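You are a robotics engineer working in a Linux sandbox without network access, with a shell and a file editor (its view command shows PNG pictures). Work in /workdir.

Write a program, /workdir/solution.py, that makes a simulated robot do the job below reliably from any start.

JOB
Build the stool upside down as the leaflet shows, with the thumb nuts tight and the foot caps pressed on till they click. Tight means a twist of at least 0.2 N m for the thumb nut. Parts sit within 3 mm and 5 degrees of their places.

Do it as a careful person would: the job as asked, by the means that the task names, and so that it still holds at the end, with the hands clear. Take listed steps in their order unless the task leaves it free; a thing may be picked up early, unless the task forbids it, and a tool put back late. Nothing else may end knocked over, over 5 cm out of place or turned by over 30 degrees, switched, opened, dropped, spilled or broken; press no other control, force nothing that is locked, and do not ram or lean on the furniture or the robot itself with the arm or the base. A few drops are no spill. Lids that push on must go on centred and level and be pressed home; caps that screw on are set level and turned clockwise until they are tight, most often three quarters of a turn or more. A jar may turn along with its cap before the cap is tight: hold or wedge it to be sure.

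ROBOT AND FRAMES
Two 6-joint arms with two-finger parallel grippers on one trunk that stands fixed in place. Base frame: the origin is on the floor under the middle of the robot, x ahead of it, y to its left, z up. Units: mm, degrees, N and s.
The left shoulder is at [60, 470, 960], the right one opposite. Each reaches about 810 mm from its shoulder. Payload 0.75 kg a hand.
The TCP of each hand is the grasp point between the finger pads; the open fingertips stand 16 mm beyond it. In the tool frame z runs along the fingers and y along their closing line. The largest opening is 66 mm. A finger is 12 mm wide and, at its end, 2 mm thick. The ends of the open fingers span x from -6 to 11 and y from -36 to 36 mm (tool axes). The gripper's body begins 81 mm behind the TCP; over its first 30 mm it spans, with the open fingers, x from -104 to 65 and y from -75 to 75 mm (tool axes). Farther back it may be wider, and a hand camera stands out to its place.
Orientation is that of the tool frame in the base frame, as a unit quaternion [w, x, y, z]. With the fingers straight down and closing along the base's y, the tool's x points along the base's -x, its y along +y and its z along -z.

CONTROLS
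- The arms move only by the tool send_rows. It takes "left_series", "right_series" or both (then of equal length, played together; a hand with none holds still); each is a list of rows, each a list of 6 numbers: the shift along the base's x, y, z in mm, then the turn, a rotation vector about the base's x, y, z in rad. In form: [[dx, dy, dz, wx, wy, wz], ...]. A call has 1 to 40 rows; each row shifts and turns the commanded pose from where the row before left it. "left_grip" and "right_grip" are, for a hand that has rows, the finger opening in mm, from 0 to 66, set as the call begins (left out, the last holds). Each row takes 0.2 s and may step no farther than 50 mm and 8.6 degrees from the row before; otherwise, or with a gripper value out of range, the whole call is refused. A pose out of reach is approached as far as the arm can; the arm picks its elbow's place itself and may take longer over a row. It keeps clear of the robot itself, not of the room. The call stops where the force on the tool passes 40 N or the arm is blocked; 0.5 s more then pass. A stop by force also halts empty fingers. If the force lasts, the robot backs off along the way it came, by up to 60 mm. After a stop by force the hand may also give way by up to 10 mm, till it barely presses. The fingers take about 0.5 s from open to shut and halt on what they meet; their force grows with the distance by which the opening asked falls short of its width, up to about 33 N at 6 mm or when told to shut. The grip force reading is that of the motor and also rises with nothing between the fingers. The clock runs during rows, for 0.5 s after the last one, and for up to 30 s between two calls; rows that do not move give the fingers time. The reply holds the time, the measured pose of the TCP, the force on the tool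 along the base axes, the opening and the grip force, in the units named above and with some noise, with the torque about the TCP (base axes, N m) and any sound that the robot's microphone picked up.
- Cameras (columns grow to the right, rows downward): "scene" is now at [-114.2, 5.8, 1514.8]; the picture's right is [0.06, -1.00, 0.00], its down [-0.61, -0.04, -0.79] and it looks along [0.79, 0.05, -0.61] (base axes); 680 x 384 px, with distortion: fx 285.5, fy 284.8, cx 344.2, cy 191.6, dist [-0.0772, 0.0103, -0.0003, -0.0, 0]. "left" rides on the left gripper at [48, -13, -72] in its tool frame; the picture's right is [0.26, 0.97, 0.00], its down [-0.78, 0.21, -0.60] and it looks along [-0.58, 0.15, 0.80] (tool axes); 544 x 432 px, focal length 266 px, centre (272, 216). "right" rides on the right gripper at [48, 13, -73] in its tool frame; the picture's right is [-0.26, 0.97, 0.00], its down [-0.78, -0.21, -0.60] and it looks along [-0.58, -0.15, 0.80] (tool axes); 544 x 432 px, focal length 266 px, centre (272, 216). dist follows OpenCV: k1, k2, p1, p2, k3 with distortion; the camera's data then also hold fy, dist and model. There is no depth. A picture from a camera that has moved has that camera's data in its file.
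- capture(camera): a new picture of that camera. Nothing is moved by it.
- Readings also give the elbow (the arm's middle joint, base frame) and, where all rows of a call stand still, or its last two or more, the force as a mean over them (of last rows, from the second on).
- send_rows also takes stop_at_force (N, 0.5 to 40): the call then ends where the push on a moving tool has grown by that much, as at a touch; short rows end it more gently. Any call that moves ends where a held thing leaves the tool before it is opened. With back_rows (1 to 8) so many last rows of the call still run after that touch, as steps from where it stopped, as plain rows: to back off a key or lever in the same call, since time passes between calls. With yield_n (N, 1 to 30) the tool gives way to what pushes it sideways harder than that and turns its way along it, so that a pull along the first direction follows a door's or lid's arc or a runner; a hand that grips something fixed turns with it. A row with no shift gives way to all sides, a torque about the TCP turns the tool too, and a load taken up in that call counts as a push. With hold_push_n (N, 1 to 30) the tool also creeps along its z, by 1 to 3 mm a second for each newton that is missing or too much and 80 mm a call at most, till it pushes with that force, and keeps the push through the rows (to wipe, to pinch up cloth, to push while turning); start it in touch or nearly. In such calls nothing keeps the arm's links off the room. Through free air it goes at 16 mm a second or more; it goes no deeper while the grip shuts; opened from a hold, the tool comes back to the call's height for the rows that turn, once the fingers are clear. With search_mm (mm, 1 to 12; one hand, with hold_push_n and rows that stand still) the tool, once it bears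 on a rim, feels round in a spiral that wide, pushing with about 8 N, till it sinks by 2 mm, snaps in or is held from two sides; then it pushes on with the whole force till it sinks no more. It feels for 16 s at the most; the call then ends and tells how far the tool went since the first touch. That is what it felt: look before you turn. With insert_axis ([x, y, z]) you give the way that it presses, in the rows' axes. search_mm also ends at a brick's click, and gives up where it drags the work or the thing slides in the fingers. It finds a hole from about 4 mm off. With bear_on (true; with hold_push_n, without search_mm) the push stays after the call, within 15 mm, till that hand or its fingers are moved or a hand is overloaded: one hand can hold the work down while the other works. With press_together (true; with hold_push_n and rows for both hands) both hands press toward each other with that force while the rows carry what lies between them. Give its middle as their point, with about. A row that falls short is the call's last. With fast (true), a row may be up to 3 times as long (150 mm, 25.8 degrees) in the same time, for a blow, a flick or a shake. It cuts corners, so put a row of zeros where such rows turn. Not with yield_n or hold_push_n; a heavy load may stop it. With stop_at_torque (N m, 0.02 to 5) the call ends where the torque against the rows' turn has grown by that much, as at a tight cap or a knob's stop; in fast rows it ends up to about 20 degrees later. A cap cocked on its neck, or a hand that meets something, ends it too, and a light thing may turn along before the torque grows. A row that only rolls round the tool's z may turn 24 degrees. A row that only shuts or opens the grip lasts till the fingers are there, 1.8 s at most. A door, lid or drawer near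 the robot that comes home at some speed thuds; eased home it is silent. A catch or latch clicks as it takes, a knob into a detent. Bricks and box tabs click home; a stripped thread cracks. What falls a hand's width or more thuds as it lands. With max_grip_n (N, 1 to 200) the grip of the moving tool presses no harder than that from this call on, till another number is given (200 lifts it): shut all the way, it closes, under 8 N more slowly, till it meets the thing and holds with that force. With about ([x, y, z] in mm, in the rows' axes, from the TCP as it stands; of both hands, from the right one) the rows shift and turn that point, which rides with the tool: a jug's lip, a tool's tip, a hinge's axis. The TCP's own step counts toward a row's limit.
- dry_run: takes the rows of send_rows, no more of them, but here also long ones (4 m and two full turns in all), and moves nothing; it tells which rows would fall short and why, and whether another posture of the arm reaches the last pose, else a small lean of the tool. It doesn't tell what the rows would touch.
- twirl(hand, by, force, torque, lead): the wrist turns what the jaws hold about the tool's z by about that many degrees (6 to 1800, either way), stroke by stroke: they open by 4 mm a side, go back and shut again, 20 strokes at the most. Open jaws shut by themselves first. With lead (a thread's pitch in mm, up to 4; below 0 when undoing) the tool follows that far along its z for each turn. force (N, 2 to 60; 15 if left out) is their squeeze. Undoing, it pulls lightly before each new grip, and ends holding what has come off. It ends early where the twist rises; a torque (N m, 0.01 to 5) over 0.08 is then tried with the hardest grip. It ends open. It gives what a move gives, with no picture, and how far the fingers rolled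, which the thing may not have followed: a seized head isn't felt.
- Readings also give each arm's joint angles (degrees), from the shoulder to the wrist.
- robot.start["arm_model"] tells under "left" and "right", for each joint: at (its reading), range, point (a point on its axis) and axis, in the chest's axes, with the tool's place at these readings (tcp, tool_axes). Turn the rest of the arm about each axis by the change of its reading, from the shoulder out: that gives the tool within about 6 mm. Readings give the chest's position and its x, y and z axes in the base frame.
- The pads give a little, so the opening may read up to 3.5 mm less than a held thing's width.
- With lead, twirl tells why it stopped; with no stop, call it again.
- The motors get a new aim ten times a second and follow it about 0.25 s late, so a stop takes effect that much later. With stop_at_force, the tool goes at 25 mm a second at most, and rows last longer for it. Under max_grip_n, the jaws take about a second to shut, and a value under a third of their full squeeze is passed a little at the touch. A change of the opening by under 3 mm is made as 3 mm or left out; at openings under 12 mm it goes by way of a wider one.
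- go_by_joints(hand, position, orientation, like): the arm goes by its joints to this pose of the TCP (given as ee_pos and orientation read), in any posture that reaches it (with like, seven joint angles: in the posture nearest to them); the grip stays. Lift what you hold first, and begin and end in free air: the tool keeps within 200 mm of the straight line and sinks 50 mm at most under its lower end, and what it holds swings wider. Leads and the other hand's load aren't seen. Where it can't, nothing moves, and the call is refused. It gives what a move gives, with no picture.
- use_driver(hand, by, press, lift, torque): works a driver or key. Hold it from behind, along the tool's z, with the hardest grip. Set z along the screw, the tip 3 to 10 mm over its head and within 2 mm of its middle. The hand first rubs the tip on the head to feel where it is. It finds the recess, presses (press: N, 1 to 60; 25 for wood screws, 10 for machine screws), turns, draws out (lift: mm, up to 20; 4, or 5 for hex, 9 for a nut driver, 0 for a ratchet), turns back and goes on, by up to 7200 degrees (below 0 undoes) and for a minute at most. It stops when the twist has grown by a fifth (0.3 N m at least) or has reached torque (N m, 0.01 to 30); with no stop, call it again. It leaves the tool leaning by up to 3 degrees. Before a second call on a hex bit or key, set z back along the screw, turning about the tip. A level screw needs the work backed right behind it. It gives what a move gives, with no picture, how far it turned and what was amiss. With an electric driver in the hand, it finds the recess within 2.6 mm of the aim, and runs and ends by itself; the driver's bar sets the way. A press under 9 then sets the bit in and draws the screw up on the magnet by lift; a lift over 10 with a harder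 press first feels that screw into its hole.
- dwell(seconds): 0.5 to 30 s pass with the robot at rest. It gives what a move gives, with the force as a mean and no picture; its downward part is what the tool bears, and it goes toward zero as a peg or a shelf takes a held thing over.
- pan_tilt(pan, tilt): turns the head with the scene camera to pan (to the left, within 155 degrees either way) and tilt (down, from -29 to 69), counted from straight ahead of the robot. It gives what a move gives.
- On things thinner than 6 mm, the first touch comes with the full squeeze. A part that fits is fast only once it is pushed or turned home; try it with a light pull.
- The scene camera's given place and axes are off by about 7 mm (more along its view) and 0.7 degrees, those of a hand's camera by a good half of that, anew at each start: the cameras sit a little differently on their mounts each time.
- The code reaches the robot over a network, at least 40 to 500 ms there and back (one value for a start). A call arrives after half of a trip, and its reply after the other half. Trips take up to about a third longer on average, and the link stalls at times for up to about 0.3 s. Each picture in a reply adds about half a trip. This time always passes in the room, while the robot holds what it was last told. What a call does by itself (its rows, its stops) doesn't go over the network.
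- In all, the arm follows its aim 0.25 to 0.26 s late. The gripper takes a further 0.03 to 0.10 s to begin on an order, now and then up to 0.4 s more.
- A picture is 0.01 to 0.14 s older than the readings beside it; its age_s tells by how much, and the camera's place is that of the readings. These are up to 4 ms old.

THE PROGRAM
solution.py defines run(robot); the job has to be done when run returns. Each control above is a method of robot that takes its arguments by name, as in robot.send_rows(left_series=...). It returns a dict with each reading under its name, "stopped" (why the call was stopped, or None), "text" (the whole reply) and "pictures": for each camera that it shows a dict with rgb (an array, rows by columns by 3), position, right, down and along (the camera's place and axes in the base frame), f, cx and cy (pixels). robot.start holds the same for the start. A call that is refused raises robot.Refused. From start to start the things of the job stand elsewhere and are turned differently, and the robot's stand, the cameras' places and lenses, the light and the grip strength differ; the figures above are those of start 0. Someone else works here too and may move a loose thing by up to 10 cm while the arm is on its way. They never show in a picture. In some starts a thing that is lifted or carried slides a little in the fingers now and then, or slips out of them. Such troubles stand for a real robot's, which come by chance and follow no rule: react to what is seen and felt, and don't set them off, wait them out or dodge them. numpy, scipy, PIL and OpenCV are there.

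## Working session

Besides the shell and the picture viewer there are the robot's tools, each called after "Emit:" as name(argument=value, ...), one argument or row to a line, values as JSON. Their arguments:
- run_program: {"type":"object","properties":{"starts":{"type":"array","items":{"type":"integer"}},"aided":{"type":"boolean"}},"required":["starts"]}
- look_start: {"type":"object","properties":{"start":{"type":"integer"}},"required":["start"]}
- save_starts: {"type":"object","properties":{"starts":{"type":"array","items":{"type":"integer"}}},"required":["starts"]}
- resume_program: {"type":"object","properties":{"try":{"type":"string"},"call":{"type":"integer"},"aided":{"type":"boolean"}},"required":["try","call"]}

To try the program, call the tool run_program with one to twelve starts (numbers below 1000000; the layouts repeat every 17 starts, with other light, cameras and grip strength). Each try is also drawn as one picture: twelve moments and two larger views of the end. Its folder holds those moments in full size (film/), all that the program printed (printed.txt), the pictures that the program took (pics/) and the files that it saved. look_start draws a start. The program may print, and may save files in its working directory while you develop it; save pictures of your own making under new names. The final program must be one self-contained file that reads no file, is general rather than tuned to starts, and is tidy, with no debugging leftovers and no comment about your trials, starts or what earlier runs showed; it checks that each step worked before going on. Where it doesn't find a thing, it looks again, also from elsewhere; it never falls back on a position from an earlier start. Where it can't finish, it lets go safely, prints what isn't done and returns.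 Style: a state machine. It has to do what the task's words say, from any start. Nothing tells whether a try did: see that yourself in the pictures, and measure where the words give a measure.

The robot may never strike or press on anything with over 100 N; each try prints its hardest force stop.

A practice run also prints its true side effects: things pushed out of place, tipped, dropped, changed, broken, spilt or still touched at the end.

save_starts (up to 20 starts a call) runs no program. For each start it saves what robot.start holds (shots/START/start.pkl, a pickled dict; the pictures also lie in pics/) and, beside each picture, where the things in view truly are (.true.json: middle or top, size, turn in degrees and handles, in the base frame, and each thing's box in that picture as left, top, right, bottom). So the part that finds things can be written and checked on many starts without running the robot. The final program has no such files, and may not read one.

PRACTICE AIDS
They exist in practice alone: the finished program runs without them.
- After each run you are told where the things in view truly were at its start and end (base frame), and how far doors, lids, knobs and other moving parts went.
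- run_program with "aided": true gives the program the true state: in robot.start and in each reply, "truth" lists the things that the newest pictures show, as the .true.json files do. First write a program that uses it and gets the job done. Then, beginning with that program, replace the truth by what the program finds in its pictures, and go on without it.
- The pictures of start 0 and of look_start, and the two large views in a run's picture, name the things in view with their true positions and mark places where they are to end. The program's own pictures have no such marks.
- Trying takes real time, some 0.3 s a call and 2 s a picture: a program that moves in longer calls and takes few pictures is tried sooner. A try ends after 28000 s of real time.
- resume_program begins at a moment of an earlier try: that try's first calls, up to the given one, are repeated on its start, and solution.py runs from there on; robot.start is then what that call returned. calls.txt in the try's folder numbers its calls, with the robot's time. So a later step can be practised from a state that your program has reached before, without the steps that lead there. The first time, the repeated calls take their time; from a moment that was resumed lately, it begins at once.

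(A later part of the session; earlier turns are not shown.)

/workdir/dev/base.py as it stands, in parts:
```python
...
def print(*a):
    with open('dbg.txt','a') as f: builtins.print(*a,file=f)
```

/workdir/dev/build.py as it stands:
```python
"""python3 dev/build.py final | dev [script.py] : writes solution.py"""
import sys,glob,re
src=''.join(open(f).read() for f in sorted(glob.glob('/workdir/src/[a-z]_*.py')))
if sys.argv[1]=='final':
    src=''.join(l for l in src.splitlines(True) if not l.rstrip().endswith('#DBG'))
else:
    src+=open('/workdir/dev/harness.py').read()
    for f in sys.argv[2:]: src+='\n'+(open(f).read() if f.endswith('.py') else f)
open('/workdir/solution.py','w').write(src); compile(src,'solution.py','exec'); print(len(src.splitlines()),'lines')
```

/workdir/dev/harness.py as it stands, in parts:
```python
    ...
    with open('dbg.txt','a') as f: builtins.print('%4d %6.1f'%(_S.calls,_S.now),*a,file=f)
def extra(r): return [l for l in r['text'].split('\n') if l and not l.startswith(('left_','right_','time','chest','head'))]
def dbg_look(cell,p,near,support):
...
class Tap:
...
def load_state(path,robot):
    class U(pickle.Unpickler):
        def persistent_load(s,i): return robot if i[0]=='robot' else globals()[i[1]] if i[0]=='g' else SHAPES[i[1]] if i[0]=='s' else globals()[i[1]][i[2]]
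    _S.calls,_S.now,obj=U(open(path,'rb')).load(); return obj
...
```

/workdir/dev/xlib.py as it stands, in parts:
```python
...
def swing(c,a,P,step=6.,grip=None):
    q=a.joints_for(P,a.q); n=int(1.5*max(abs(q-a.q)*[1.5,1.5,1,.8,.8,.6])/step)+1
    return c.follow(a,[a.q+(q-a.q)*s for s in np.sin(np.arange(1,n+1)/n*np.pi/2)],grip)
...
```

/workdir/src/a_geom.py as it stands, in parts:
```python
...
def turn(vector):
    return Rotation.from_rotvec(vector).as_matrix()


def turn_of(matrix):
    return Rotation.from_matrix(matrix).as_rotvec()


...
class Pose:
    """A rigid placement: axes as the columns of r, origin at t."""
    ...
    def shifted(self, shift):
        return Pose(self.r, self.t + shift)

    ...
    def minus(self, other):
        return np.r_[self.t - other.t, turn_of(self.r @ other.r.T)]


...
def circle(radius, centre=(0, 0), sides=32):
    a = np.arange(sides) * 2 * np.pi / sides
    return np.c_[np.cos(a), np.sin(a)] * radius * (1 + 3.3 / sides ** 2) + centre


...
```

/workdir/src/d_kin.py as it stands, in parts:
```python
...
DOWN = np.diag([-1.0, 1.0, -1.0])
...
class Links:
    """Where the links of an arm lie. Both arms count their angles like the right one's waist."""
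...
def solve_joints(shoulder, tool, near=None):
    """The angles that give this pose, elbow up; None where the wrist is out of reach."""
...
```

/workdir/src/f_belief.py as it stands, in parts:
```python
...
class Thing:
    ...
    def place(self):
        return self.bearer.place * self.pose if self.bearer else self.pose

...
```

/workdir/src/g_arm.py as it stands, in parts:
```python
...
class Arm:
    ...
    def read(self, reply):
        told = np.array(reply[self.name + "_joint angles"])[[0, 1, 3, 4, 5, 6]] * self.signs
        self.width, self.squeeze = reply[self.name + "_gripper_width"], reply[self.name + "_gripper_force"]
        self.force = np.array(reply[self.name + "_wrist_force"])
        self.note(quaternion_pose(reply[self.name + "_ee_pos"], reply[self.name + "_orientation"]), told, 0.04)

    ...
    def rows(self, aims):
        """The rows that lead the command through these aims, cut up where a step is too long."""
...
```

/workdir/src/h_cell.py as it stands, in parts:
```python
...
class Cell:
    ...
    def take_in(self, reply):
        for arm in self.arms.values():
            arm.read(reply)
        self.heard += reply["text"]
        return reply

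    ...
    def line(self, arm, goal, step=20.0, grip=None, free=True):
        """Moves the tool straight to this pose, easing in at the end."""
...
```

```bash
cd /workdir && cut -c1-210 runs/008_start3/dbg.txt
```

```text
   0    0.0 mount 0.8809523809523809 [-3.64  0.38  6.99 -0.    0.    0.  ]
   0    0.0 mount 0.9761904761904762 [-3.12 -2.99  0.71  0.    0.   -0.  ]
   3    5.1     >> send_rows ["left joints allow a turn about the tool's z of: [160.0, -180.0]"]
   3    5.1   follow l 11 miss [-0.36 -0.28  0.03  0.07 -0.   -0.46] push [ 1. -1.  1.  0.  1.  1.] F [3.4 0.4 1.4] 
   4    7.0     >> send_rows ["right joints allow a turn about the tool's z of: [110.0, -230.0]"]
   4    7.0   follow r 5 miss [-0.05  0.   -0.44 -0.25  0.26 -0.15] push [-1. -1.  1. -1. -1. -1.] F [3.3 6.  1.1] 
   5    7.0   look r [ 3.1  -5.09 -1.95 -2.24  1.57  1.78] seat 0.74 washer 0.97 washer 1.00 washer 1.00 washer 1.00 nut 0.87
   6   10.2     >> send_rows ["right joints allow a turn about the tool's z of: [160.0, -180.0]"]
   6   10.2   follow r 8 miss [ 0.06 -0.42  0.47  0.23 -0.35  0.25] push [ 1. -1.  1.  1. -1. -1.] F [2.3 3.5 0.1] 
   7   10.2   look r [-0.48 -1.5  -1.57 -0.18 -0.03 -0.16] seat 0.62 washer 0.94 washer 0.97 washer 0.82 leg 0.79 nut 0.76
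   8   14.4     >> send_rows ["right joints allow a turn about the tool's z of: [100.0, -240.0]"]
   8   14.4   follow r 10 miss [-0.04 -0.02  0.02 -0.23  0.16 -0.19] push [-1. -1.  1. -1.  1.  1.] F [3.4 2.4 2. ] 
   9   14.4   look r [ 1.85  0.03  1.49  0.28 -0.28 -0.24] washer 0.94 washer 1.00 washer 1.00 leg 0.81 washer 1.00 nut 0.57 nut 0.84 nut 0.39
   9   14.4 === saved 9 
  10   18.3     >> send_rows ["right joints allow a turn about the tool's z of: [190.0, -150.0]"]
  10   18.3   follow r 14 miss [ 0.01  0.16  0.2   0.41 -0.12  0.13] push [-1.  1. -1.  1.  1. -1.] F [-3.4 -0.9 -1.1] 
  11   18.3   look r [ 0.75  1.97  0.65  0.26  0.05 -0.04] washer 0.90 washer 0.97 leg 0.69 washer 0.91 leg 0.59 nut 0.77
  12   20.5     >> send_rows ["right joints allow a turn about the tool's z of: [190.0, -150.0]"]
  12   20.5   follow r 5 miss [-0.11  0.24 -0.23 -0.26 -0.13 -0.44] push [-1.  1.  1. -1. -1. -1.] F [2.1 0.1 1.2] 
  13   20.5   look r [ 0.27 -0.03  0.37 -0.    0.02  0.06] washer 0.96 washer 1.00 leg 0.73 washer 1.00 leg 0.62 nut 0.71
  13   20.5   settle 0 [-2.1   1.1   0.67  0.15  0.14 -0.47]
  14   21.9     >> send_rows ["right joints allow a turn about the tool's z of: [190.0, -150.0]"]
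  14   21.9   follow r 1 miss [-0.04  0.01  0.02  0.4   0.02  0.2 ] push [0. 0. 0. 1. 1. 1.] F [-0.3 -0.2 -0.6] 
  14   21.9   settle 1 [ 0.34 -1.02  0.86 -0.5  -0.53  0.28]
  15   22.9     >> send_rows ["right joints allow a turn about the tool's z of: [190.0, -150.0]"]
  15   22.9   follow r 1 miss [ 0.03 -0.01 -0.02 -0.21 -0.11 -0.04] push [ 0.  0.  0. -1. -1. -1.] F [1.5 0.6 0.8] 
  15   22.9   settle 2 [-0.73  0.46  0.71 -0.05 -0.23 -0.09]
  16   25.6     >> send_rows ["right joints allow a turn about the tool's z of: [190.0, -150.0]"]
  16   25.6   follow r 9 miss [-0.06  0.03  0.04  0.15  0.27 -0.18] push [ 1.  1.  1. -1. -1.  1.] F [0.1 0.  1.4] 
  17   25.6   look r [ 0.24  0.04  0.08  0.06 -0.03  0.  ] washer 0.72 leg 0.94 washer 0.91 leg 0.59
  17   25.6   settle 0 [ 0.99  0.16  0.41 -0.15 -0.25 -0.1 ]
  18   27.0     >> send_rows ["right joints allow a turn about the tool's z of: [190.0, -150.0]"]
  18   27.0   follow r 1 miss [ 0.01  0.08 -0.07  0.01  0.02  0.38] push [ 0.  0.  0. -1. -1.  1.] F [-0.5  0.1 -0.5] 
  18   27.0   settle 1 [-0.21 -0.1   0.65 -0.18 -0.01  0.36]
  19   28.0     >> send_rows ["right joints allow a turn about the tool's z of: [190.0, -150.0]"]
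  19   28.0   follow r 1 miss [ 0.01  0.07 -0.05 -0.02  0.13 -0.05] push [ 0. -1.  0. -1.  1. -1.] F [ 0.  -0.4 -1.4] 
  19   28.0   settle 2 [ 0.24  0.15  0.25 -0.1  -0.15 -0.03]
  20   28.0   look r [-0.04  0.05 -0.11  0.    0.02  0.01] washer 0.78 leg 0.92 washer 0.89 leg 0.61
  21   29.5     >> send_rows ["right joints allow a turn about the tool's z of: [190.0, -150.0]"]
  21   29.5 gripped 16.0 29.4 [ 0.36 -0.18 -0.01 -0.09 -0.05  0.18]
  22   29.5   look r [-0.02 -0.05 -0.04 -0.    0.01  0.02] washer 0.82 leg 0.91 washer 0.84 leg 0.65
  22   29.5 in hand [-0.04 -0.35 -0.3   0.2  -0.03  0.36]
  23   31.5     >> send_rows ["right joints allow a turn about the tool's z of: [190.0, -150.0]"]
  23   31.5   follow r 4 miss [ 0.03  1.31 -0.07 -0.19  0.39  0.13] push [ 0. -1. -1.  0.  1.  0.] F [ -0.5   0.  -11.2] 
  24   31.5   look r [ 0.06  0.07 -0.11 -0.01 -0.01  0.  ] washer 0.86 leg 0.93 washer 0.97 leg 0.63 nut 0.58
  24   31.5 slid [-0.27 -0.05  0.05  0.02 -0.12 -0.08] w 16.0
  25   34.1     >> send_rows ["right joints allow a turn about the tool's z of: [190.0, -150.0]"]
  25   34.1   follow r 7 miss [ 0.06  0.18  0.6  -0.25 -0.56  0.16] push [ 0. -1. -1.  0.  1.  0.] F [  0.1  -0.6 -10.5] 
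  26   34.1   look r [-0.03 -0.27 -0.63  0.01  0.02  0.  ] washer 0.97 washer 0.97 leg 0.91 washer 0.94 leg 0.62 nut 0.82 nut 0.61
  26   34.1 slid [-0.03 -0.08  0.    0.03 -0.   -0.08] w 16.0
  27   41.9     >> send_rows ["right joints allow a turn about the tool's z of: [120.0, -230.0]"]
  27   41.9   follow r 32 miss [ 0.23 -0.05 -0.03 -0.18  0.15  0.16] push [ 1.  1. -1. -1.  1.  1.] F [-2.5 -3.  -6.7] 
  28   41.9   look r [-0.03 -0.17 -0.34  0.05  0.02 -0.06] seat 0.70 washer 1.00 washer 1.00 washer 0.97 leg 0.65 washer 0.87 nut 0.46
  28   41.9 slid [ 0.12 -0.15 -0.06  0.07  0.01  0.08] w 16.0
  29   44.1     >> send_rows ["right joints allow a turn about the tool's z of: [120.0, -230.0]"]
  29   44.1   follow r 5 miss [ 0.01 -0.03 -0.16 -0.11  0.23 -0.03] push [-1.  1.  1.  1. -1. -1.] F [ 0.5  1.1 -6.2] 
  30   44.1   look r [ 0.28  0.05  0.06 -0.03 -0.03  0.01] seat 0.74 washer 1.00 washer 1.00 leg 0.66 washer 0.81 nut 0.38
  30   44.1 slid [ 0.05  0.02  0.04 -0.01  0.02  0.02] w 16.0
  30   44.1   settle 0 [-0.25  0.3  -3.15  0.06  0.13 -0.08]
  31   45.5     >> send_rows ["right joints allow a turn about the tool's z of: [120.0, -230.0]"]
  31   45.5   follow r 1 miss [-0.04  0.07 -0.12 -0.06 -0.23  0.26] push [ 0.  1.  0.  1. -1.  1.] F [-1.3 -1.8 -6.2] 
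  31   45.5   settle 1 [-1.98 -1.13 -0.48 -0.06  0.18  0.29]
  32   46.5     >> send_rows ["right joints allow a turn about the tool's z of: [120.0, -230.0]"]
  32   46.5   follow r 1 miss [ 0.02  0.   -0.04  0.22  0.12 -0.11] push [ 0.  0.  0.  1.  1. -1.] F [-0.8 -0.9 -8.5] 
  32   46.5   settle 2 [ 1.45 -0.49 -0.04  0.12 -0.33 -0.04]
  33   47.5     >> send_rows ["right joints allow a turn about the tool's z of: [120.0, -230.0]"]
  33   47.5   follow r 1 miss [ 0.01  0.01 -0.06  0.03  0.05 -0.08] push [ 0.  0.  0. -1. -1.  1.] F [ 0.1 -0.1 -7.6] 
  33   47.5   settle 3 [ 0.26 -0.31 -0.34  0.18 -0.12 -0.08]
  34   48.6     >> send_rows ["right joints allow a turn about the tool's z of: [120.0, -230.0]"]
  34   48.6   follow r 1 miss [-0.15 -0.05  0.05 -0.09 -0.22  0.04] push [-1.  1.  0.  0.  0.  1.] F [-0.6 -0.7 -7. ] 
  34   48.6   settle 4 [-2.14  0.14 -0.49  0.07  0.05  0.17]
  35   49.7     >> send_rows ["right joints allow a turn about the tool's z of: [120.0, -230.0]"]
  35   49.7   follow r 1 miss [ 0.26 -0.01 -0.01 -0.11 -0.13 -0.03] push [ 1.  0.  0.  1.  1. -1.] F [ 1.3  1.6 -8.2] 
  35   49.7   settle 5 [ 1.   -1.82 -0.43  0.12  0.05 -0.32]
  36   50.7     >> send_rows ["right joints allow a turn about the tool's z of: [120.0, -230.0]"]
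  36   50.7   follow r 1 miss [ 0.24 -0.02 -0.   -0.08 -0.11  0.1 ] push [-1.  0.  0.  1.  1.  1.] F [ 0.1  1.5 -7.8] 
  36   50.7   settle 6 [ 0.96 -1.57 -0.38  0.13  0.01 -0.16]
  37   50.7   look r [-0.11  0.13  0.02 -0.03 -0.01  0.01] seat 0.78 washer 0.97 washer 0.94 leg 0.66 washer 0.81 nut 0.41
  37   50.7 slid [ 0.07 -0.08 -0.01  0.03  0.04 -0.01] w 16.0
  37   50.7   settle 0 [ 1.25 -1.08 -0.39  0.16  0.03 -0.15]
  38   52.1     >> send_rows ["right joints allow a turn about the tool's z of: [120.0, -230.0]"]
  38   52.1   follow r 1 miss [ 0.02  0.07 -0.09  0.04 -0.1   0.02] push [-1.  1.  0.  1.  0. -1.] F [ 0.5  0.7 -7. ] 
  38   52.1   settle 1 [-0.26 -1.1  -0.12  0.02 -0.05  0.02]
  39   53.1     >> send_rows ["right joints allow a turn about the tool's z of: [120.0, -230.0]"]
  39   53.1   follow r 1 miss [-0.11  0.    0.01 -0.04 -0.07 -0.19] push [-1.  0.  0.  0.  1. -1.] F [ 1.6  0.8 -7.6] 
  39   53.1   settle 2 [-1.    0.27 -0.07  0.15 -0.06 -0.08]
  40   54.1     >> send_rows ["right joints allow a turn about the tool's z of: [120.0, -230.0]"]
  40   54.1   follow r 1 miss [-0.1  -0.01  0.04 -0.06 -0.07 -0.16] push [1. 0. 0. 1. 1. 1.] F [ 0.8  1.4 -8. ] 
  40   54.1   settle 3 [-0.89  0.39  0.    0.16 -0.05 -0.08]
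  41   55.2     >> send_rows ["right joints allow a turn about the tool's z of: [120.0, -230.0]"]
  41   55.2   follow r 1 miss [-0.02  0.04 -0.   -0.05 -0.04 -0.08] push [1. 0. 0. 1. 0. 1.] F [ 0.6 -1.2 -7.8] 
  41   55.2   settle 4 [-0.4   0.02  0.2   0.16 -0.06 -0.07]
  42   56.2     >> send_rows ["right joints allow a turn about the tool's z of: [120.0, -230.0]"]
  42   56.2   follow r 1 miss [-0.   -0.04  0.02  0.2  -0.03  0.18] push [0. 0. 0. 1. 0. 1.] F [ 0.8  1.5 -7.8] 
  42   56.2   settle 5 [ 0.59 -0.55  0.02 -0.   -0.27  0.25]
  43   57.2     >> send_rows ["right joints allow a turn about the tool's z of: [120.0, -230.0]"]
  43   57.2   follow r 1 miss [ 0.    0.03 -0.02  0.05 -0.16 -0.22] push [ 0.  0.  0. -1.  0. -1.] F [ 1.8  2.5 -7.5] 
  43   57.2   settle 6 [-0.11 -1.17 -0.06 -0.02 -0.08 -0.21]
  44   57.2   look r [-0.06  0.11  0.   -0.01 -0.01 -0.01] seat 0.85 washer 0.97 washer 0.88 leg 0.66 washer 0.77 nut 0.25
  44   57.2 slid [ 0.08 -0.04 -0.02  0.02  0.02 -0.  ] w 16.0
  44   57.2 === saved 44 
  45   57.2 TRUTH  seat [430.0, 37.0, 761.0] -87.0 0 [740.0, 782.0]
  45   57.2 TRUTH  leg [350.0, -53.0, 872.0] 3.0 0 [783.0, 962.0]
  46   59.0     >> send_rows ["right joints allow a turn about the tool's z of: [120.0, -230.0]"]
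  46   59.0   follow r 2 miss [-0.06 -0.3  -0.06 -0.01 -0.22 -0.06] push [ 0.  1.  0.  0. -1.  0.] F [-1.3  0.2 -5.9] 
  46   59.0 sink 4 went [ 1.94  1.97 -0.53  0.29 -0.21  0.  ] F [-1.3  0.2 -5.9]
  47   59.0   look r [ 0.13 -0.06  0.   -0.01 -0.02 -0.02] seat 0.81 washer 1.00 washer 0.97 leg 0.66 washer 0.71 nut 0.29
  47   59.0 slid [ 0.03 -0.    0.01  0.    0.01  0.01] w 16.0
  47   59.0 at [ 1.43  2.51 21.67  0.26 -0.24  0.21]
  48   60.6     >> send_rows ["right joints allow a turn about the tool's z of: [120.0, -230.0]"]
  48   60.6   follow r 2 miss [-0.07 -0.34 -0.09 -0.   -0.19 -0.04] push [ 0.  1.  0.  0. -1.  0.] F [-0.4  0.2 -7. ] 
  48   60.6 sink 4 went [ 2.1   2.06 -0.01  0.33 -0.22 -0.03] F [-0.4  0.2 -7. ]
  49   60.6   look r [-0.15  0.04 -0.02 -0.01  0.02 -0.01] seat 0.78 washer 1.00 washer 0.97 leg 0.67 washer 0.74 nut 0.13
  49   60.6 slid [ 0.01 -0.02  0.    0.01  0.   -0.01] w 16.0
  49   60.6 at [ 3.11  4.67 21.59  0.6  -0.48  0.21]
  50   62.2     >> send_rows ["right joints allow a turn about the tool's z of: [120.0, -230.0]"]
  50   62.2   follow r 2 miss [-0.03 -0.25 -0.11  0.03 -0.23 -0.03] push [ 0.  1.  0.  0. -1.  0.] F [ 0.2 -0.1 -6.6] 
  50   62.2 sink 4 went [ 1.76  2.39 -0.65  0.31 -0.18 -0.02] F [ 0.2 -0.1 -6.6]
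  51   62.2   look r [ 0.11  0.15  0.04  0.   -0.02  0.01] seat 0.75 washer 1.00 washer 0.91 washer 0.94 leg 0.66 washer 0.71
  51   62.2 slid [ 0.02 -0.02  0.01  0.01  0.01 -0.  ] w 16.0
  51   62.2 at [ 4.56  6.74 20.65  0.92 -0.7   0.2 ]
  52   63.8     >> send_rows ["right joints allow a turn about the tool's z of: [120.0, -230.0]"]
  52   63.8   follow r 2 miss [-0.06 -0.29 -0.17  0.05 -0.27 -0.07] push [ 0.  1.  0.  0. -1.  0.] F [-0.8 -1.2  0.3] 
  52   63.8 sink 4 went [ 2.32  3.01  0.19  0.44 -0.25 -0.01] F [-0.8 -1.2  0.3]
  53   63.8   look r [ 0.02  0.08  0.01 -0.01 -0.02 -0.01] seat 0.80 washer 1.00 washer 1.00 washer 1.00 leg 0.67 washer 0.71
  53   63.8 slid [ 0.01  0.    0.   -0.    0.01 -0.01] w 16.0
  53   63.8 at [ 6.51  9.52 20.85  1.37 -1.01  0.21]
  54   65.4     >> send_rows ["right joints allow a turn about the tool's z of: [120.0, -230.0]"]
  54   65.4   follow r 2 miss [-0.08 -0.36 -0.11  0.04 -0.2  -0.01] push [ 0.  1.  0.  0. -1.  0.] F [-0.2  0.7 -4. ] 
  54   65.4 sink 4 went [ 2.22  2.34  0.42  0.4  -0.22 -0.09] F [-0.2  0.7 -4. ]
  55   65.4   look r [-0.04  0.21 -0.07  0.01  0.    0.  ] seat 0.79 washer 0.93 washer 1.00 washer 0.94 leg 0.66 washer 0.61
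  55   65.4 slid [ 0.01 -0.04  0.03  0.02  0.01 -0.01] w 16.0
  55   65.4 at [ 8.23 11.84 21.12  1.76 -1.29  0.22]
  56   67.0     >> send_rows ["right joints allow a turn about the tool's z of: [120.0, -230.0]"]
  56   67.0   follow r 2 miss [-0.07 -0.3  -0.17  0.08 -0.26 -0.08] push [ 0.  1.  0.  0. -1.  0.] F [-0.4 -0.7  0.9] 
  56   67.0 sink 4 went [ 2.24  3.03  0.38  0.47 -0.22 -0.03] F [-0.4 -0.7  0.9]
  57   67.0   look r [-0.01 -0.05 -0.04 -0.02  0.01 -0.01] seat 0.83 washer 1.00 washer 1.00 washer 0.94 leg 0.66 washer 0.68
  57   67.0 slid [ 0.03 -0.01 -0.01  0.    0.01 -0.  ] w 16.0
  57   67.0 at [10.06 14.55 21.39  2.17 -1.59  0.19]
  57   67.0 === saved 57 
  58   67.0 TRUTH  seat [430.0, 37.0, 761.0] -87.0 0 [740.0, 782.0]
  58   67.0 TRUTH  leg [358.0, -42.0, 871.0] 3.0 3 [779.0, 963.0]
  59   68.7     >> send_rows ["right joints allow a turn about the tool's z of: [120.0, -230.0]"]
  60   68.7 TRUTH  seat [430.0, 37.0, 761.0] -87.0 0 [740.0, 782.0]
  60   68.7 TRUTH  leg [264.0, -34.0, 844.0] -5.0 64 [762.0, 927.0]
  61   72.4     >> send_rows ["right joints allow a turn about the tool's z of: [120.0, -230.0]"]
  61   72.4   follow r 13 miss [-0.06 -1.07 -0.53 -0.07  0.21 -0.09] push [ 0. -1. -1.  0.  1.  1.] F [ 0.  -0.1 -2.3] 
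  62   72.4 TRUTH  seat [430.0, 37.0, 761.0] -87.0 0 [740.0, 782.0]
  62   72.4 TRUTH  leg [264.0, -34.0, 844.0] -5.0 64 [762.0, 927.0]
  63   72.4   look r [-0.04  0.31  0.07  0.03  0.02  0.04] seat 0.68 washer 1.00 washer 1.00 washer 1.00 leg 0.25 washer 1.00
  63   72.4 [ 0.    0.    0.   -0.01 -0.    0.01]
  63   72.4 === saved 63 
```

View /workdir/runs/008_start3/film.png

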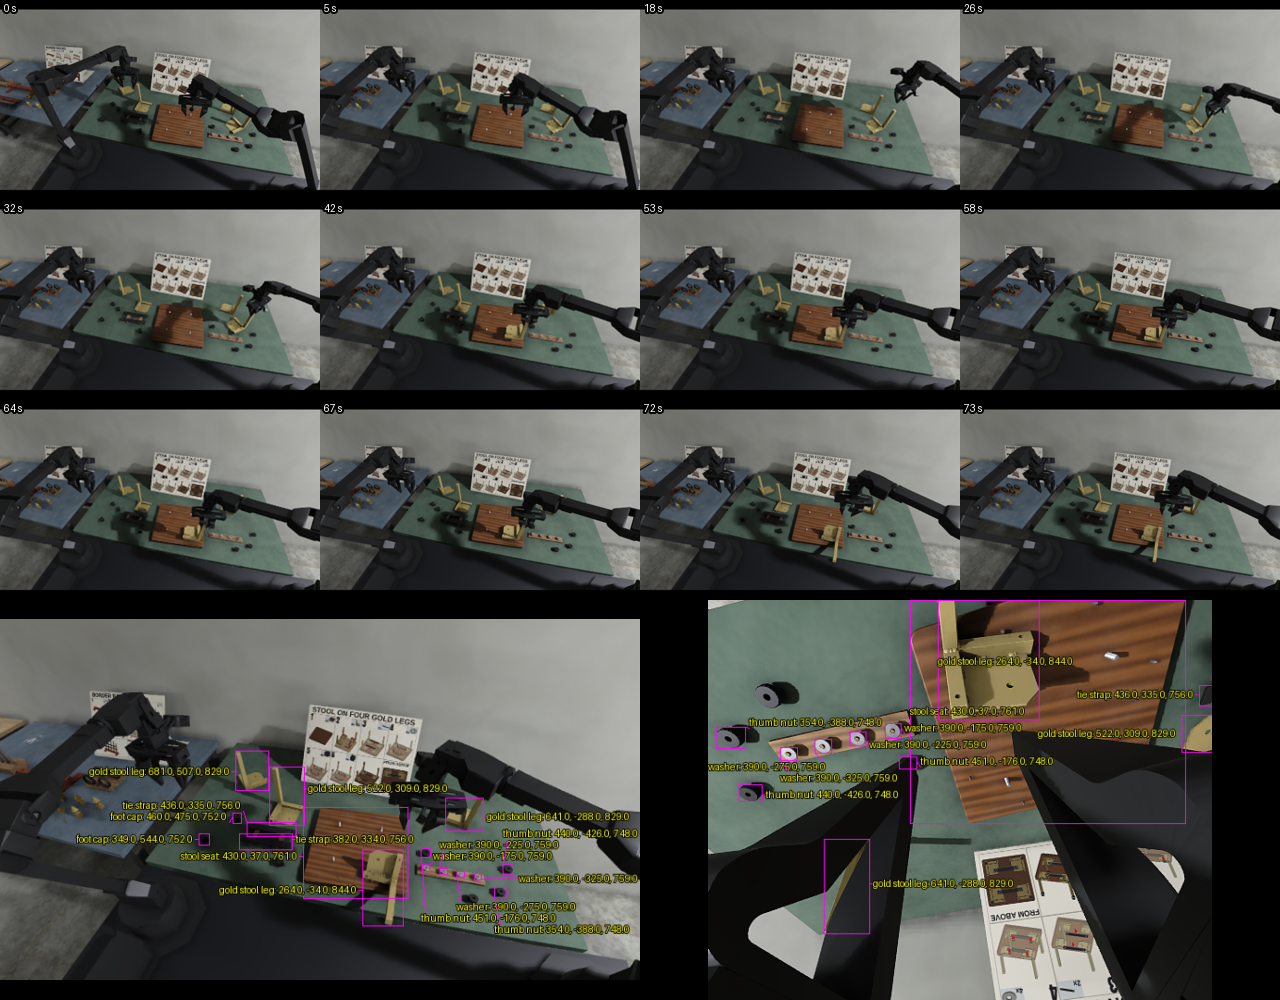

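```bash
cd /workdir && sed -i "s/not l.startswith(('left_','right_','time','chest','head'))/not l.startswith(('left_','right_','time','chest','head')) and 'joints allow a turn' not in l/" dev/harness.py && cat > dev/x2.py <<'EOF'
def run(robot):
    robot=Tap(robot); c=load_state('/workdir/runs/008_start3/states/44.pkl',robot); L,R=c.arms['left'],c.arms['right']
    c.line(R,R.place.shifted(Z*70)); swing(c,L,Pose(DOWN,[480,200,1020]))
    log=[]; rng=np.random.default_rng(0)
    base={a:a.aim.copy() for a in (L,R)}; sc=np.array([.5,2,1.2,.6,.7,.6])
    def step(d,still=1,n=1):
        kw={a.name+'_series':a.rows([a.aim+(base[a]+d-a.aim)*(i+1)/n for i in range(n)]+[base[a]+d]*still) for a in (L,R)}
        c.take_in(robot.send_rows(**kw)); log.append((still,n,[(a.aim.copy(),a.q.copy(),a.force.copy()) for a in (L,R)]))
    for k in list(range(0,12))+list(range(12,-12,-1))+list(range(-12,1)): step(sc*k/10)
    for k in range(60): step(sc*rng.uniform(-1.3,1.3,6),still=(0,1,4)[k%3],n=(1,4)[k%2])
    pickle.dump(log,open('fr.pkl','wb'))
EOF
python3 dev/build.py dev dev/xlib.py dev/x2.py
```

```text
978 lines
```

Emit:
resume_program(
  try="008_start3",
  call=44,
  aided=true,
)

```text
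start 3: the program ran to its end; ended at 204 s after 111 calls; force stops 0; side effects: st leg3 is still touched; picture: runs/009_start3/film.png
truly, at the start (base frame, mm): stool seat middle [430.0, 37.0, 761.0], turned -87.0 degrees; tie strap middle [382.0, 334.0, 756.0], turned -89.0 degrees; tie strap middle [436.0, 335.0, 756.0], turned -89.0 degrees; gold stool leg middle [522.0, 309.0, 829.0], turned 175.0 degrees; washer middle [390.0, -175.0, 759.0], turned -90.0 degrees; gold stool leg middle [681.0, 507.0, 829.0], turned -47.0 degrees; washer middle [390.0, -225.0, 759.0], turned -90.0 degrees; gold stool leg middle [641.0, -288.0, 829.0], turned -15.0 degrees; washer middle [390.0, -275.0, 759.0], turned -90.0 degrees; gold stool leg middle [490.0, -311.0, 829.0], turned 36.0 degrees; washer middle [390.0, -325.0, 759.0], turned -90.0 degrees; thumb nut middle [440.0, -426.0, 748.0], turned 72.0 degrees; foot cap middle [349.0, 544.0, 752.0], turned -31.0 degrees; thumb nut middle [451.0, -176.0, 748.0], turned -174.0 degrees; foot cap middle [460.0, 475.0, 752.0], turned 128.0 degrees; thumb nut middle [354.0, -388.0, 748.0], turned 109.0 degrees
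truly, at the end (base frame, mm): stool seat middle [430.0, 37.0, 761.0], turned -87.0 degrees; tie strap middle [382.0, 334.0, 756.0], turned -89.0 degrees; tie strap middle [436.0, 335.0, 756.0], turned -89.0 degrees; gold stool leg middle [522.0, 309.0, 829.0], turned 175.0 degrees; washer middle [390.0, -175.0, 759.0], turned -90.0 degrees; gold stool leg middle [681.0, 507.0, 829.0], turned -47.0 degrees; washer middle [390.0, -225.0, 759.0], turned -90.0 degrees; gold stool leg middle [641.0, -288.0, 829.0], turned -15.0 degrees; washer middle [390.0, -275.0, 759.0], turned -90.0 degrees; gold stool leg middle [347.0, -55.0, 945.0], turned 3.0 degrees; washer middle [390.0, -325.0, 759.0], turned -90.0 degrees; thumb nut middle [440.0, -426.0, 748.0], turned 72.0 degrees; foot cap middle [349.0, 544.0, 752.0], turned -31.0 degrees; thumb nut middle [451.0, -176.0, 748.0], turned -174.0 degrees; foot cap middle [460.0, 475.0, 752.0], turned 128.0 degrees; thumb nut middle [354.0, -388.0, 748.0], turned 109.0 degrees
```

```bash
cd /workdir && head -4 runs/009_start3/dbg.txt; cat > dev/plot.py <<'EOF'
import numpy as np,cv2
def panel(series,w=230,h=210,title='',lim=None):
    im=np.full((h,w,3),255,'uint8'); allx=np.concatenate([s[0] for s in series]); ally=np.concatenate([s[1] for s in series])
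    x0,x1,y0,y1=lim or (allx.min(),allx.max(),ally.min(),ally.max()); x1+=1e-9;y1+=1e-9
    T=lambda x,y:(int(10+(x-x0)/(x1-x0)*(w-20)),int(h-10-(y-y0)/(y1-y0)*(h-35)))
    cv2.line(im,T(x0,0),T(x1,0),(200,200,200));cv2.line(im,T(0,y0),T(0,y1),(200,200,200))
    for x,y,col,line in series:
        P=[T(a,b) for a,b in zip(x,y)]
        for p in P: cv2.circle(im,p,2,col,-1)
        if line:
            for a,b in zip(P,P[1:]): cv2.line(im,a,b,col)
    cv2.putText(im,'%s x%.2f..%.2f y%.2f..%.2f'%(title,x0,x1,y0,y1),(2,12),0,.36,(0,0,0)); return im
EOF
python3 - <<'EOF'
exec(open('/workdir/dev/plot.py').read())
import pickle
L=pickle.load(open('/workdir/runs/009_start3/fr.pkl','rb')); rows=[]
for k in (0,1):
    A=np.array([l[2][k][0] for l in L]); Q=np.array([l[2][k][1] for l in L]); st=np.array([l[0] for l in L]); n=49
    print(Q[0])
    rows.append(np.hstack([panel([(A[:n,j]-A[0,j],Q[:n,j]-A[0,j],(0,0,255),1)],title='j%d'%(j+1)) for j in range(6)]))
    rows.append(np.hstack([panel([((A[n:,j]-Q[n-1:-1,j])[st[n:]==s],(Q[n:,j]-A[n:,j])[st[n:]==s],col,0) for s,col in((0,(0,0,255)),(1,(0,160,0)),(4,(255,0,0)))],title='j%d'%(j+1)) for j in range(6)]))
cv2.imwrite('/workdir/v/a.png',np.vstack(rows))
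EOF
```

```text
  45   59.5   follow r 6 miss [-0.08  0.26  0.17  0.08  0.24 -0.07] push [ 0. -1. -1.  0.  1.  1.] F [  0.6   0.1 -10.3] 
  46   64.3   follow l 20 miss [ 0.34  0.45 -0.35 -0.05  0.41  0.16] push [-1.  1. -1. -1.  1. -1.] F [-4.4  2.9 -1.7] 
[-3.24018879e+01  3.02262155e+01  5.43022265e+01 -4.89531407e-02
  9.59414819e+01 -3.25770831e+01]
[56.35372652 17.73425717 77.86986964  0.3308072  81.77641131 54.27176592]
```

View /workdir/v/a.png

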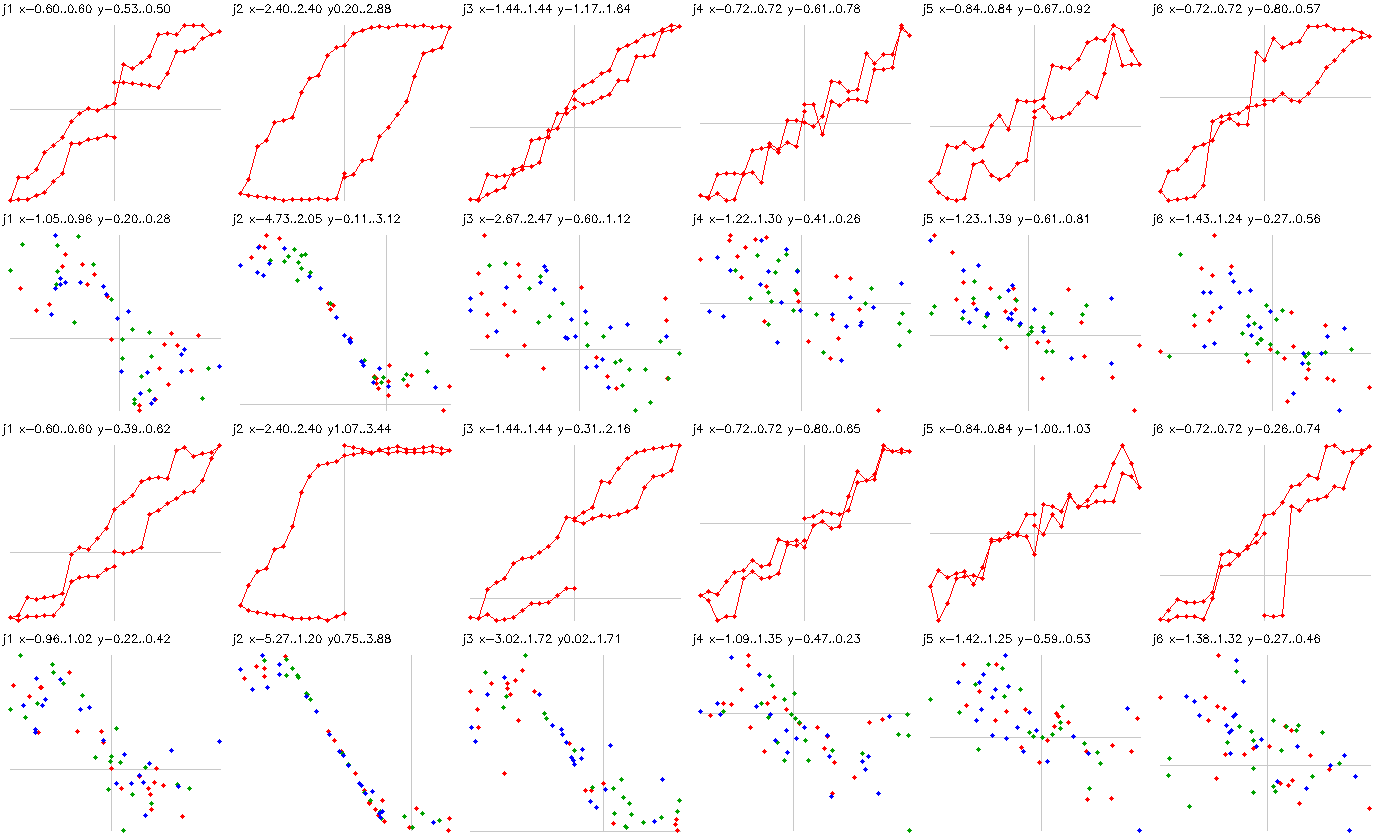

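```bash
cd /workdir && cat > dev/x2.py <<'EOF'
def run(robot):
    robot=Tap(robot); c=load_state('/workdir/runs/008_start3/states/44.pkl',robot); L,R=c.arms['left'],c.arms['right']
    c.line(R,R.place.shifted(Z*70)); swing(c,L,Pose(DOWN,[480,200,1020]))
    log=[]
    base={a:a.aim.copy() for a in (L,R)}
    def step(dl,dr,still=1):
        kw={a.name+'_series':a.rows([base[a]+d]*(1+still)) for a,d in ((L,dl),(R,dr))}
        r=c.take_in(robot.send_rows(**kw)); log.append((0,0,[(a.aim.copy(),a.q.copy(),np.array(r[a.name+'_joint angles'])[[0,1,3,4,5,6]]*a.signs) for a in (L,R)]))
    E=np.eye(6)
    for j1,j2 in ((0,4),(3,2)):
      for k in list(range(0,24))+list(range(24,-1,-1)): step(E[j1]*k*.06,E[j2]*k*.08)
    pickle.dump(log,open('fr.pkl','wb'))
EOF
python3 dev/build.py dev dev/xlib.py dev/x2.py
```

```text
979 lines
```

Emit:
resume_program(
  try="008_start3",
  call=44,
  aided=true,
)

```text
start 3: the program ran to its end; ended at 166 s after 100 calls; force stops 0; side effects: st leg3 is still touched; picture: runs/010_start3/film.png
truly, at the start (base frame, mm): stool seat middle [430.0, 37.0, 761.0], turned -87.0 degrees; tie strap middle [382.0, 334.0, 756.0], turned -89.0 degrees; tie strap middle [436.0, 335.0, 756.0], turned -89.0 degrees; gold stool leg middle [522.0, 309.0, 829.0], turned 175.0 degrees; washer middle [390.0, -175.0, 759.0], turned -90.0 degrees; gold stool leg middle [681.0, 507.0, 829.0], turned -47.0 degrees; washer middle [390.0, -225.0, 759.0], turned -90.0 degrees; gold stool leg middle [641.0, -288.0, 829.0], turned -15.0 degrees; washer middle [390.0, -275.0, 759.0], turned -90.0 degrees; gold stool leg middle [490.0, -311.0, 829.0], turned 36.0 degrees; washer middle [390.0, -325.0, 759.0], turned -90.0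 degrees; thumb nut middle [440.0, -426.0, 748.0], turned 72.0 degrees; foot cap middle [349.0, 544.0, 752.0], turned -31.0 degrees; thumb nut middle [451.0, -176.0, 748.0], turned -174.0 degrees; foot cap middle [460.0, 475.0, 752.0], turned 128.0 degrees; thumb nut middle [354.0, -388.0, 748.0], turned 109.0 degrees
truly, at the end (base frame, mm): stool seat middle [430.0, 37.0, 761.0], turned -87.0 degrees; tie strap middle [382.0, 334.0, 756.0], turned -89.0 degrees; tie strap middle [436.0, 335.0, 756.0], turned -89.0 degrees; gold stool leg middle [522.0, 309.0, 829.0], turned 175.0 degrees; washer middle [390.0, -175.0, 759.0], turned -90.0 degrees; gold stool leg middle [681.0, 507.0, 829.0], turned -47.0 degrees; washer middle [390.0, -225.0, 759.0], turned -90.0 degrees; gold stool leg middle [641.0, -288.0, 829.0], turned -15.0 degrees; washer middle [390.0, -275.0, 759.0], turned -90.0 degrees; gold stool leg middle [348.0, -54.0, 954.0], turned 3.0 degrees; washer middle [390.0, -325.0, 759.0], turned -90.0 degrees; thumb nut middle [440.0, -426.0, 748.0], turned 72.0 degrees; foot cap middle [349.0, 544.0, 752.0], turned -31.0 degrees; thumb nut middle [451.0, -176.0, 748.0], turned -174.0 degrees; foot cap middle [460.0, 475.0, 752.0], turned 128.0 degrees; thumb nut middle [354.0, -388.0, 748.0], turned 109.0 degrees
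```

```bash
cd /workdir && python3 - <<'EOF'
exec(open('/workdir/dev/plot.py').read())
import pickle
L=pickle.load(open('/workdir/runs/010_start3/fr.pkl','rb')); rows=[]
for k,sl,jj in ((0,slice(0,49),0),(0,slice(49,98),3),(1,slice(0,49),4),(1,slice(49,98),2)):
    A=np.array([l[2][k][0] for l in L])[sl]; Q=np.array([l[2][k][1] for l in L])[sl]
    rows.append(np.hstack([panel([(A[:,jj]-A[0,jj],Q[:,j]-A[0,j],(0,0,255) if j==jj else (200,0,0),1)],title='j%d'%(j+1)) for j in range(6)]))
cv2.imwrite('/workdir/v/a.png',np.vstack(rows))
EOF
```

```text
(no output)
```

View /workdir/v/a.png

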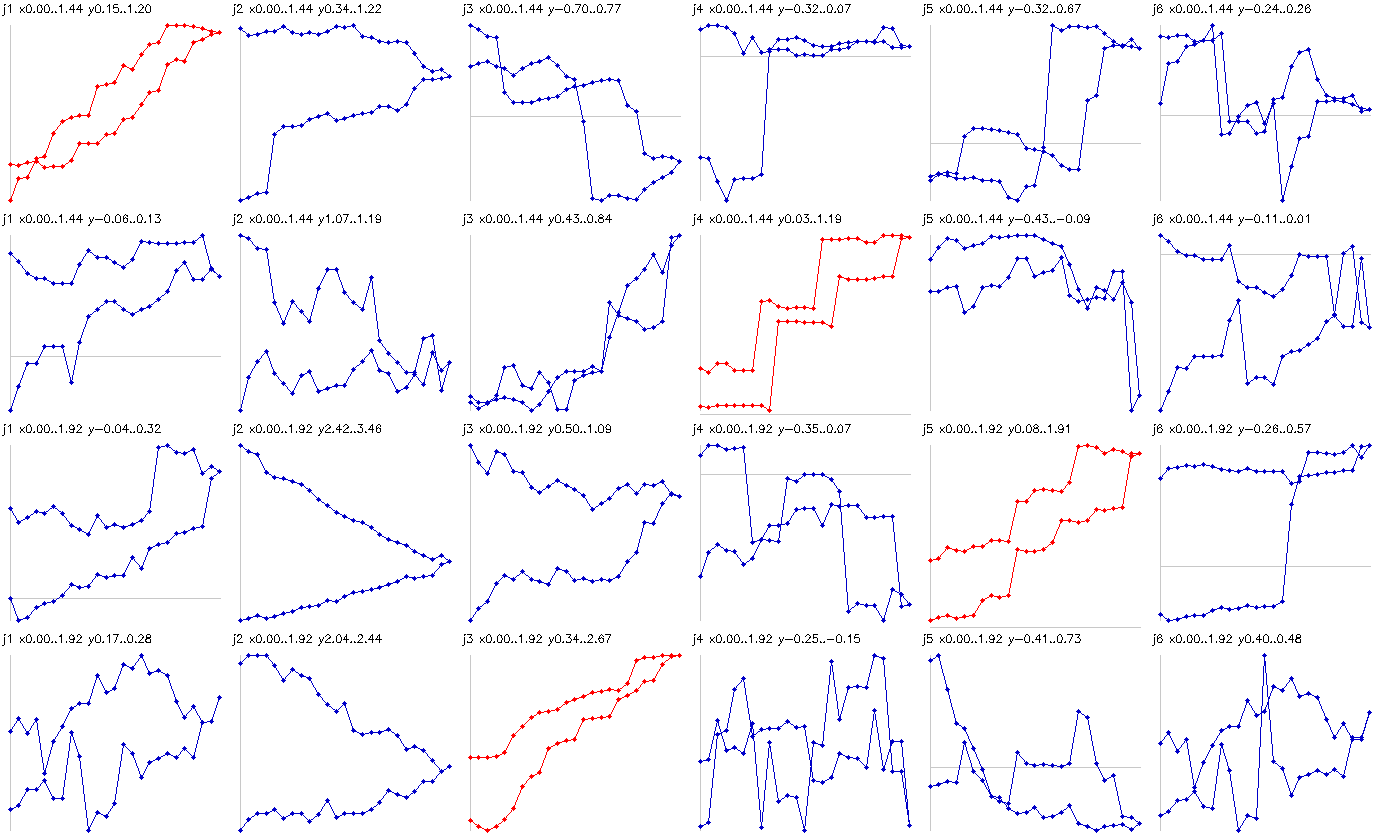

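```bash
cd /workdir && python3 - <<'EOF'
exec(open('/workdir/dev/lib.py').read())
exec(open('/workdir/dev/plot.py').read())
L=pickle.load(open('/workdir/runs/010_start3/fr.pkl','rb')); rows=[]
for k,sl,jj in ((0,slice(0,49),0),(0,slice(49,98),3),(1,slice(0,49),4),(1,slice(49,98),2)):
    sh=np.array([60,470*(1,-1)[k],960.])
    A=[Links(sh,l[2][k][0]).tool for l in L][sl]; Q=[Links(sh,l[2][k][1]).tool for l in L][sl]
    a=np.array([p.minus(A[0]) for p in A])*[1,1,1,57.3,57.3,57.3]; q=np.array([p.minus(A[0]) for p in Q])*[1,1,1,57.3,57.3,57.3]; t=np.arange(49.)
    rows.append(np.hstack([panel([(t,a[:,j],(0,0,255),1),(t,q[:,j]-q[0,j],(200,0,0),1)],title='xyzXYZ'[j]) for j in range(6)]))
    print(Rotation.from_matrix(A[0].r).as_quat(),Rotation.from_matrix(A[0].r).as_rotvec())
cv2.imwrite('/workdir/v/a.png',np.vstack(rows))
EOF
sed -n 50,56p runs/010_start3/calls.txt
```

```text
[ 0.  1. -0.  0.] [ 0.    3.13 -0.01]
[ 0.  1. -0.  0.] [ 0.    3.13 -0.01]
[-0.02  1.    0.05  0.03] [-0.05  3.07  0.16]
[-0.02  1.    0.05  0.03] [-0.05  3.07  0.16]
50 68.5 s send_rows
51 69.5 s send_rows
52 70.5 s send_rows
53 71.5 s send_rows
54 72.6 s send_rows
55 73.6 s send_rows
56 74.6 s send_rows
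```

View /workdir/v/a.png

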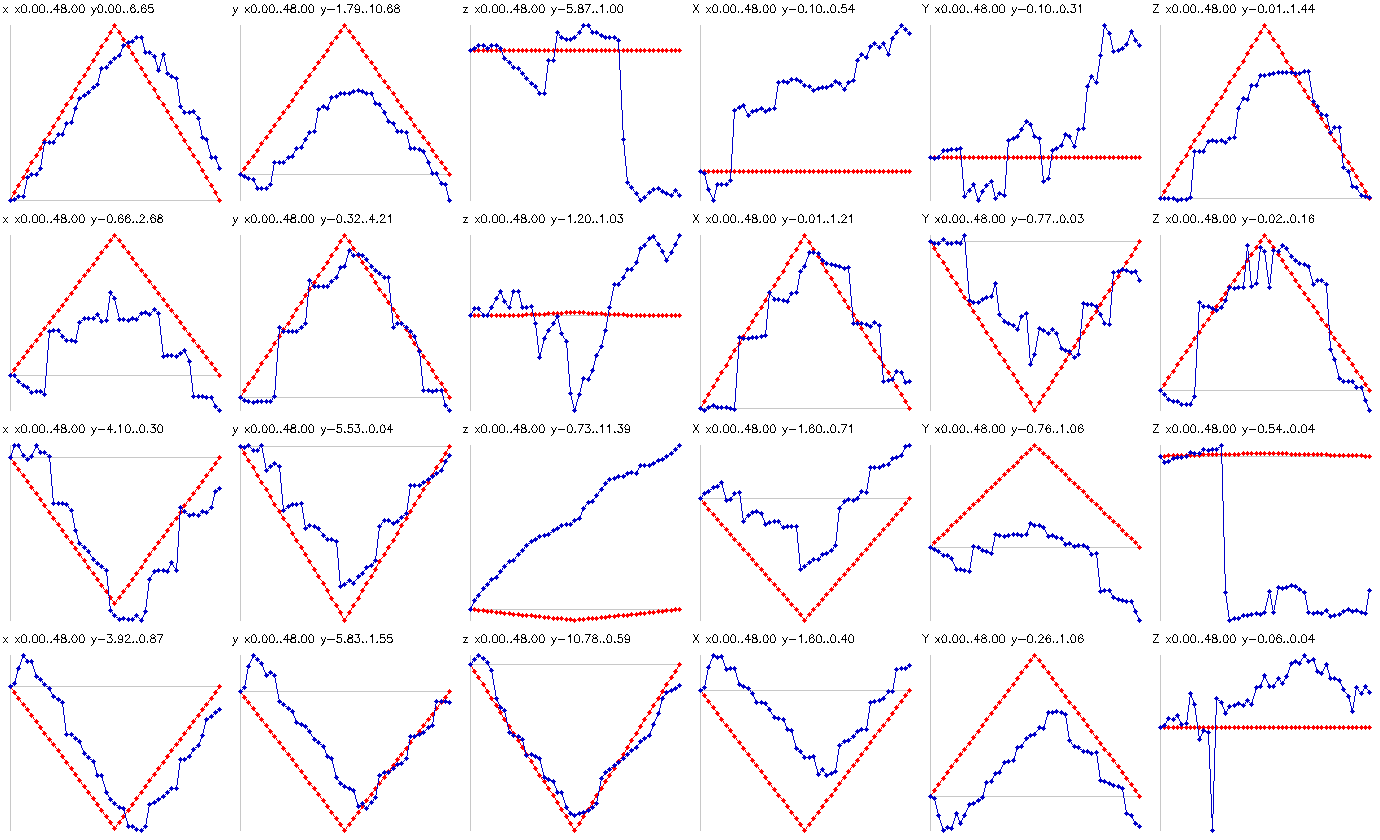

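```bash
cd /workdir && cat > dev/an7.py <<'EOF'
exec(open('/workdir/dev/lib.py').read())
def rq(x,s): return np.round(x/s)*s
H={'none':lambda r:r}
for s in (.005,.01,.02):
    H['rotvec%g'%s]=lambda r,s=s:turn(rq(turn_of(r),s))
    H['quat%g'%s]=lambda r,s=s:Rotation.from_quat(rq(Rotation.from_matrix(r).as_quat(),s)).as_matrix()
    H['euler%g'%s]=lambda r,s=s:Rotation.from_euler('xyz',rq(Rotation.from_matrix(r).as_euler('xyz'),s)).as_matrix()
    H['rel%g'%s]=lambda r,s=s:turn(rq(turn_of(r@DOWN.T),s))@DOWN
    H['mat%g'%s]=lambda r,s=s:Rotation.from_matrix(rq(r,s)).as_matrix()
for s in (.5,1): H['eulerdeg%g'%s]=lambda r,s=s:Rotation.from_euler('xyz',rq(Rotation.from_matrix(r).as_euler('xyz',degrees=True),s),degrees=True).as_matrix()
def fit(C,Q):
    best=9
    for d in np.arange(0,.6,.05):
        p=[C[0]]
        for c in C[1:]: p.append(np.clip(p[-1],c-d,c+d))
        best=min(best,np.std(Q-np.array(p)))
    return best
for name,h in H.items():
  for ps in (1e-6,1):
    out=[]
    for run in ('009','010'):
        L=pickle.load(open(f'/workdir/runs/{run}_start3/fr.pkl','rb'))
        for k in (0,1):
            sh=np.array([60,470*(1,-1)[k],960.]); A=np.array([l[2][k][0] for l in L]); Q=np.array([l[2][k][1] for l in L])
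            P=[Links(sh,a).tool for a in A]; C=np.array([solve_joints(sh,Pose(h(p.r),rq(p.t,ps)),a) for p,a in zip(P,A)])
            out.append([fit(C[:,j],Q[:,j]) for j in (0,2,3,4,5)])
    print('%12s'%name,ps,np.mean(out,0).round(3))
EOF
python3 dev/an7.py
```

```text
        none 1e-06 [0.08 0.27 0.11 0.23 0.16]
        none 1 [0.09 0.28 0.11 0.23 0.16]
 rotvec0.005 1e-06 [0.08 0.27 0.12 0.24 0.16]
 rotvec0.005 1 [0.09 0.27 0.12 0.24 0.16]
   quat0.005 1e-06 [0.09 0.29 0.15 0.26 0.18]
   quat0.005 1 [0.09 0.29 0.15 0.27 0.18]
  euler0.005 1e-06 [0.08 0.28 0.12 0.24 0.17]
  euler0.005 1 [0.09 0.29 0.12 0.24 0.17]
    rel0.005 1e-06 [0.09 0.28 0.12 0.24 0.17]
    rel0.005 1 [0.09 0.29 0.12 0.24 0.18]
    mat0.005 1e-06 [0.08 0.28 0.12 0.24 0.16]
    mat0.005 1 [0.09 0.29 0.12 0.24 0.16]
  rotvec0.01 1e-06 [0.09 0.3  0.14 0.24 0.17]
  rotvec0.01 1 [0.1  0.3  0.14 0.25 0.17]
    quat0.01 1e-06 [0.1  0.39 0.2  0.4  0.24]
    quat0.01 1 [0.11 0.41 0.2  0.4  0.24]
   euler0.01 1e-06 [0.09 0.31 0.15 0.28 0.2 ]
   euler0.01 1 [0.09 0.3  0.15 0.27 0.2 ]
     rel0.01 1e-06 [0.09 0.28 0.15 0.26 0.18]
     rel0.01 1 [0.09 0.29 0.15 0.27 0.18]
     mat0.01 1e-06 [0.09 0.28 0.14 0.26 0.17]
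     mat0.01 1 [0.09 0.29 0.14 0.26 0.17]
  rotvec0.02 1e-06 [0.11 0.32 0.22 0.3  0.23]
  rotvec0.02 1 [0.12 0.33 0.22 0.3  0.23]
    quat0.02 1e-06 [0.17 0.81 0.43 0.9  0.34]
    quat0.02 1 [0.17 0.84 0.43 0.92 0.34]
   euler0.02 1e-06 [0.1  0.37 0.21 0.4  0.21]
   euler0.02 1 [0.1  0.39 0.21 0.4  0.22]
     rel0.02 1e-06 [0.1  0.39 0.2  0.4  0.24]
     rel0.02 1 [0.11 0.41 0.2  0.4  0.24]
     mat0.02 1e-06 [0.1  0.38 0.18 0.39 0.2 ]
     mat0.02 1 [0.1  0.41 0.18 0.39 0.2 ]
 eulerdeg0.5 1e-06 [0.09 0.28 0.14 0.26 0.18]
 eulerdeg0.5 1 [0.09 0.29 0.14 0.26 0.18]
   eulerdeg1 1e-06 [0.12 0.35 0.25 0.34 0.23]
   eulerdeg1 1 [0.13 0.34 0.25 0.34 0.23]
```

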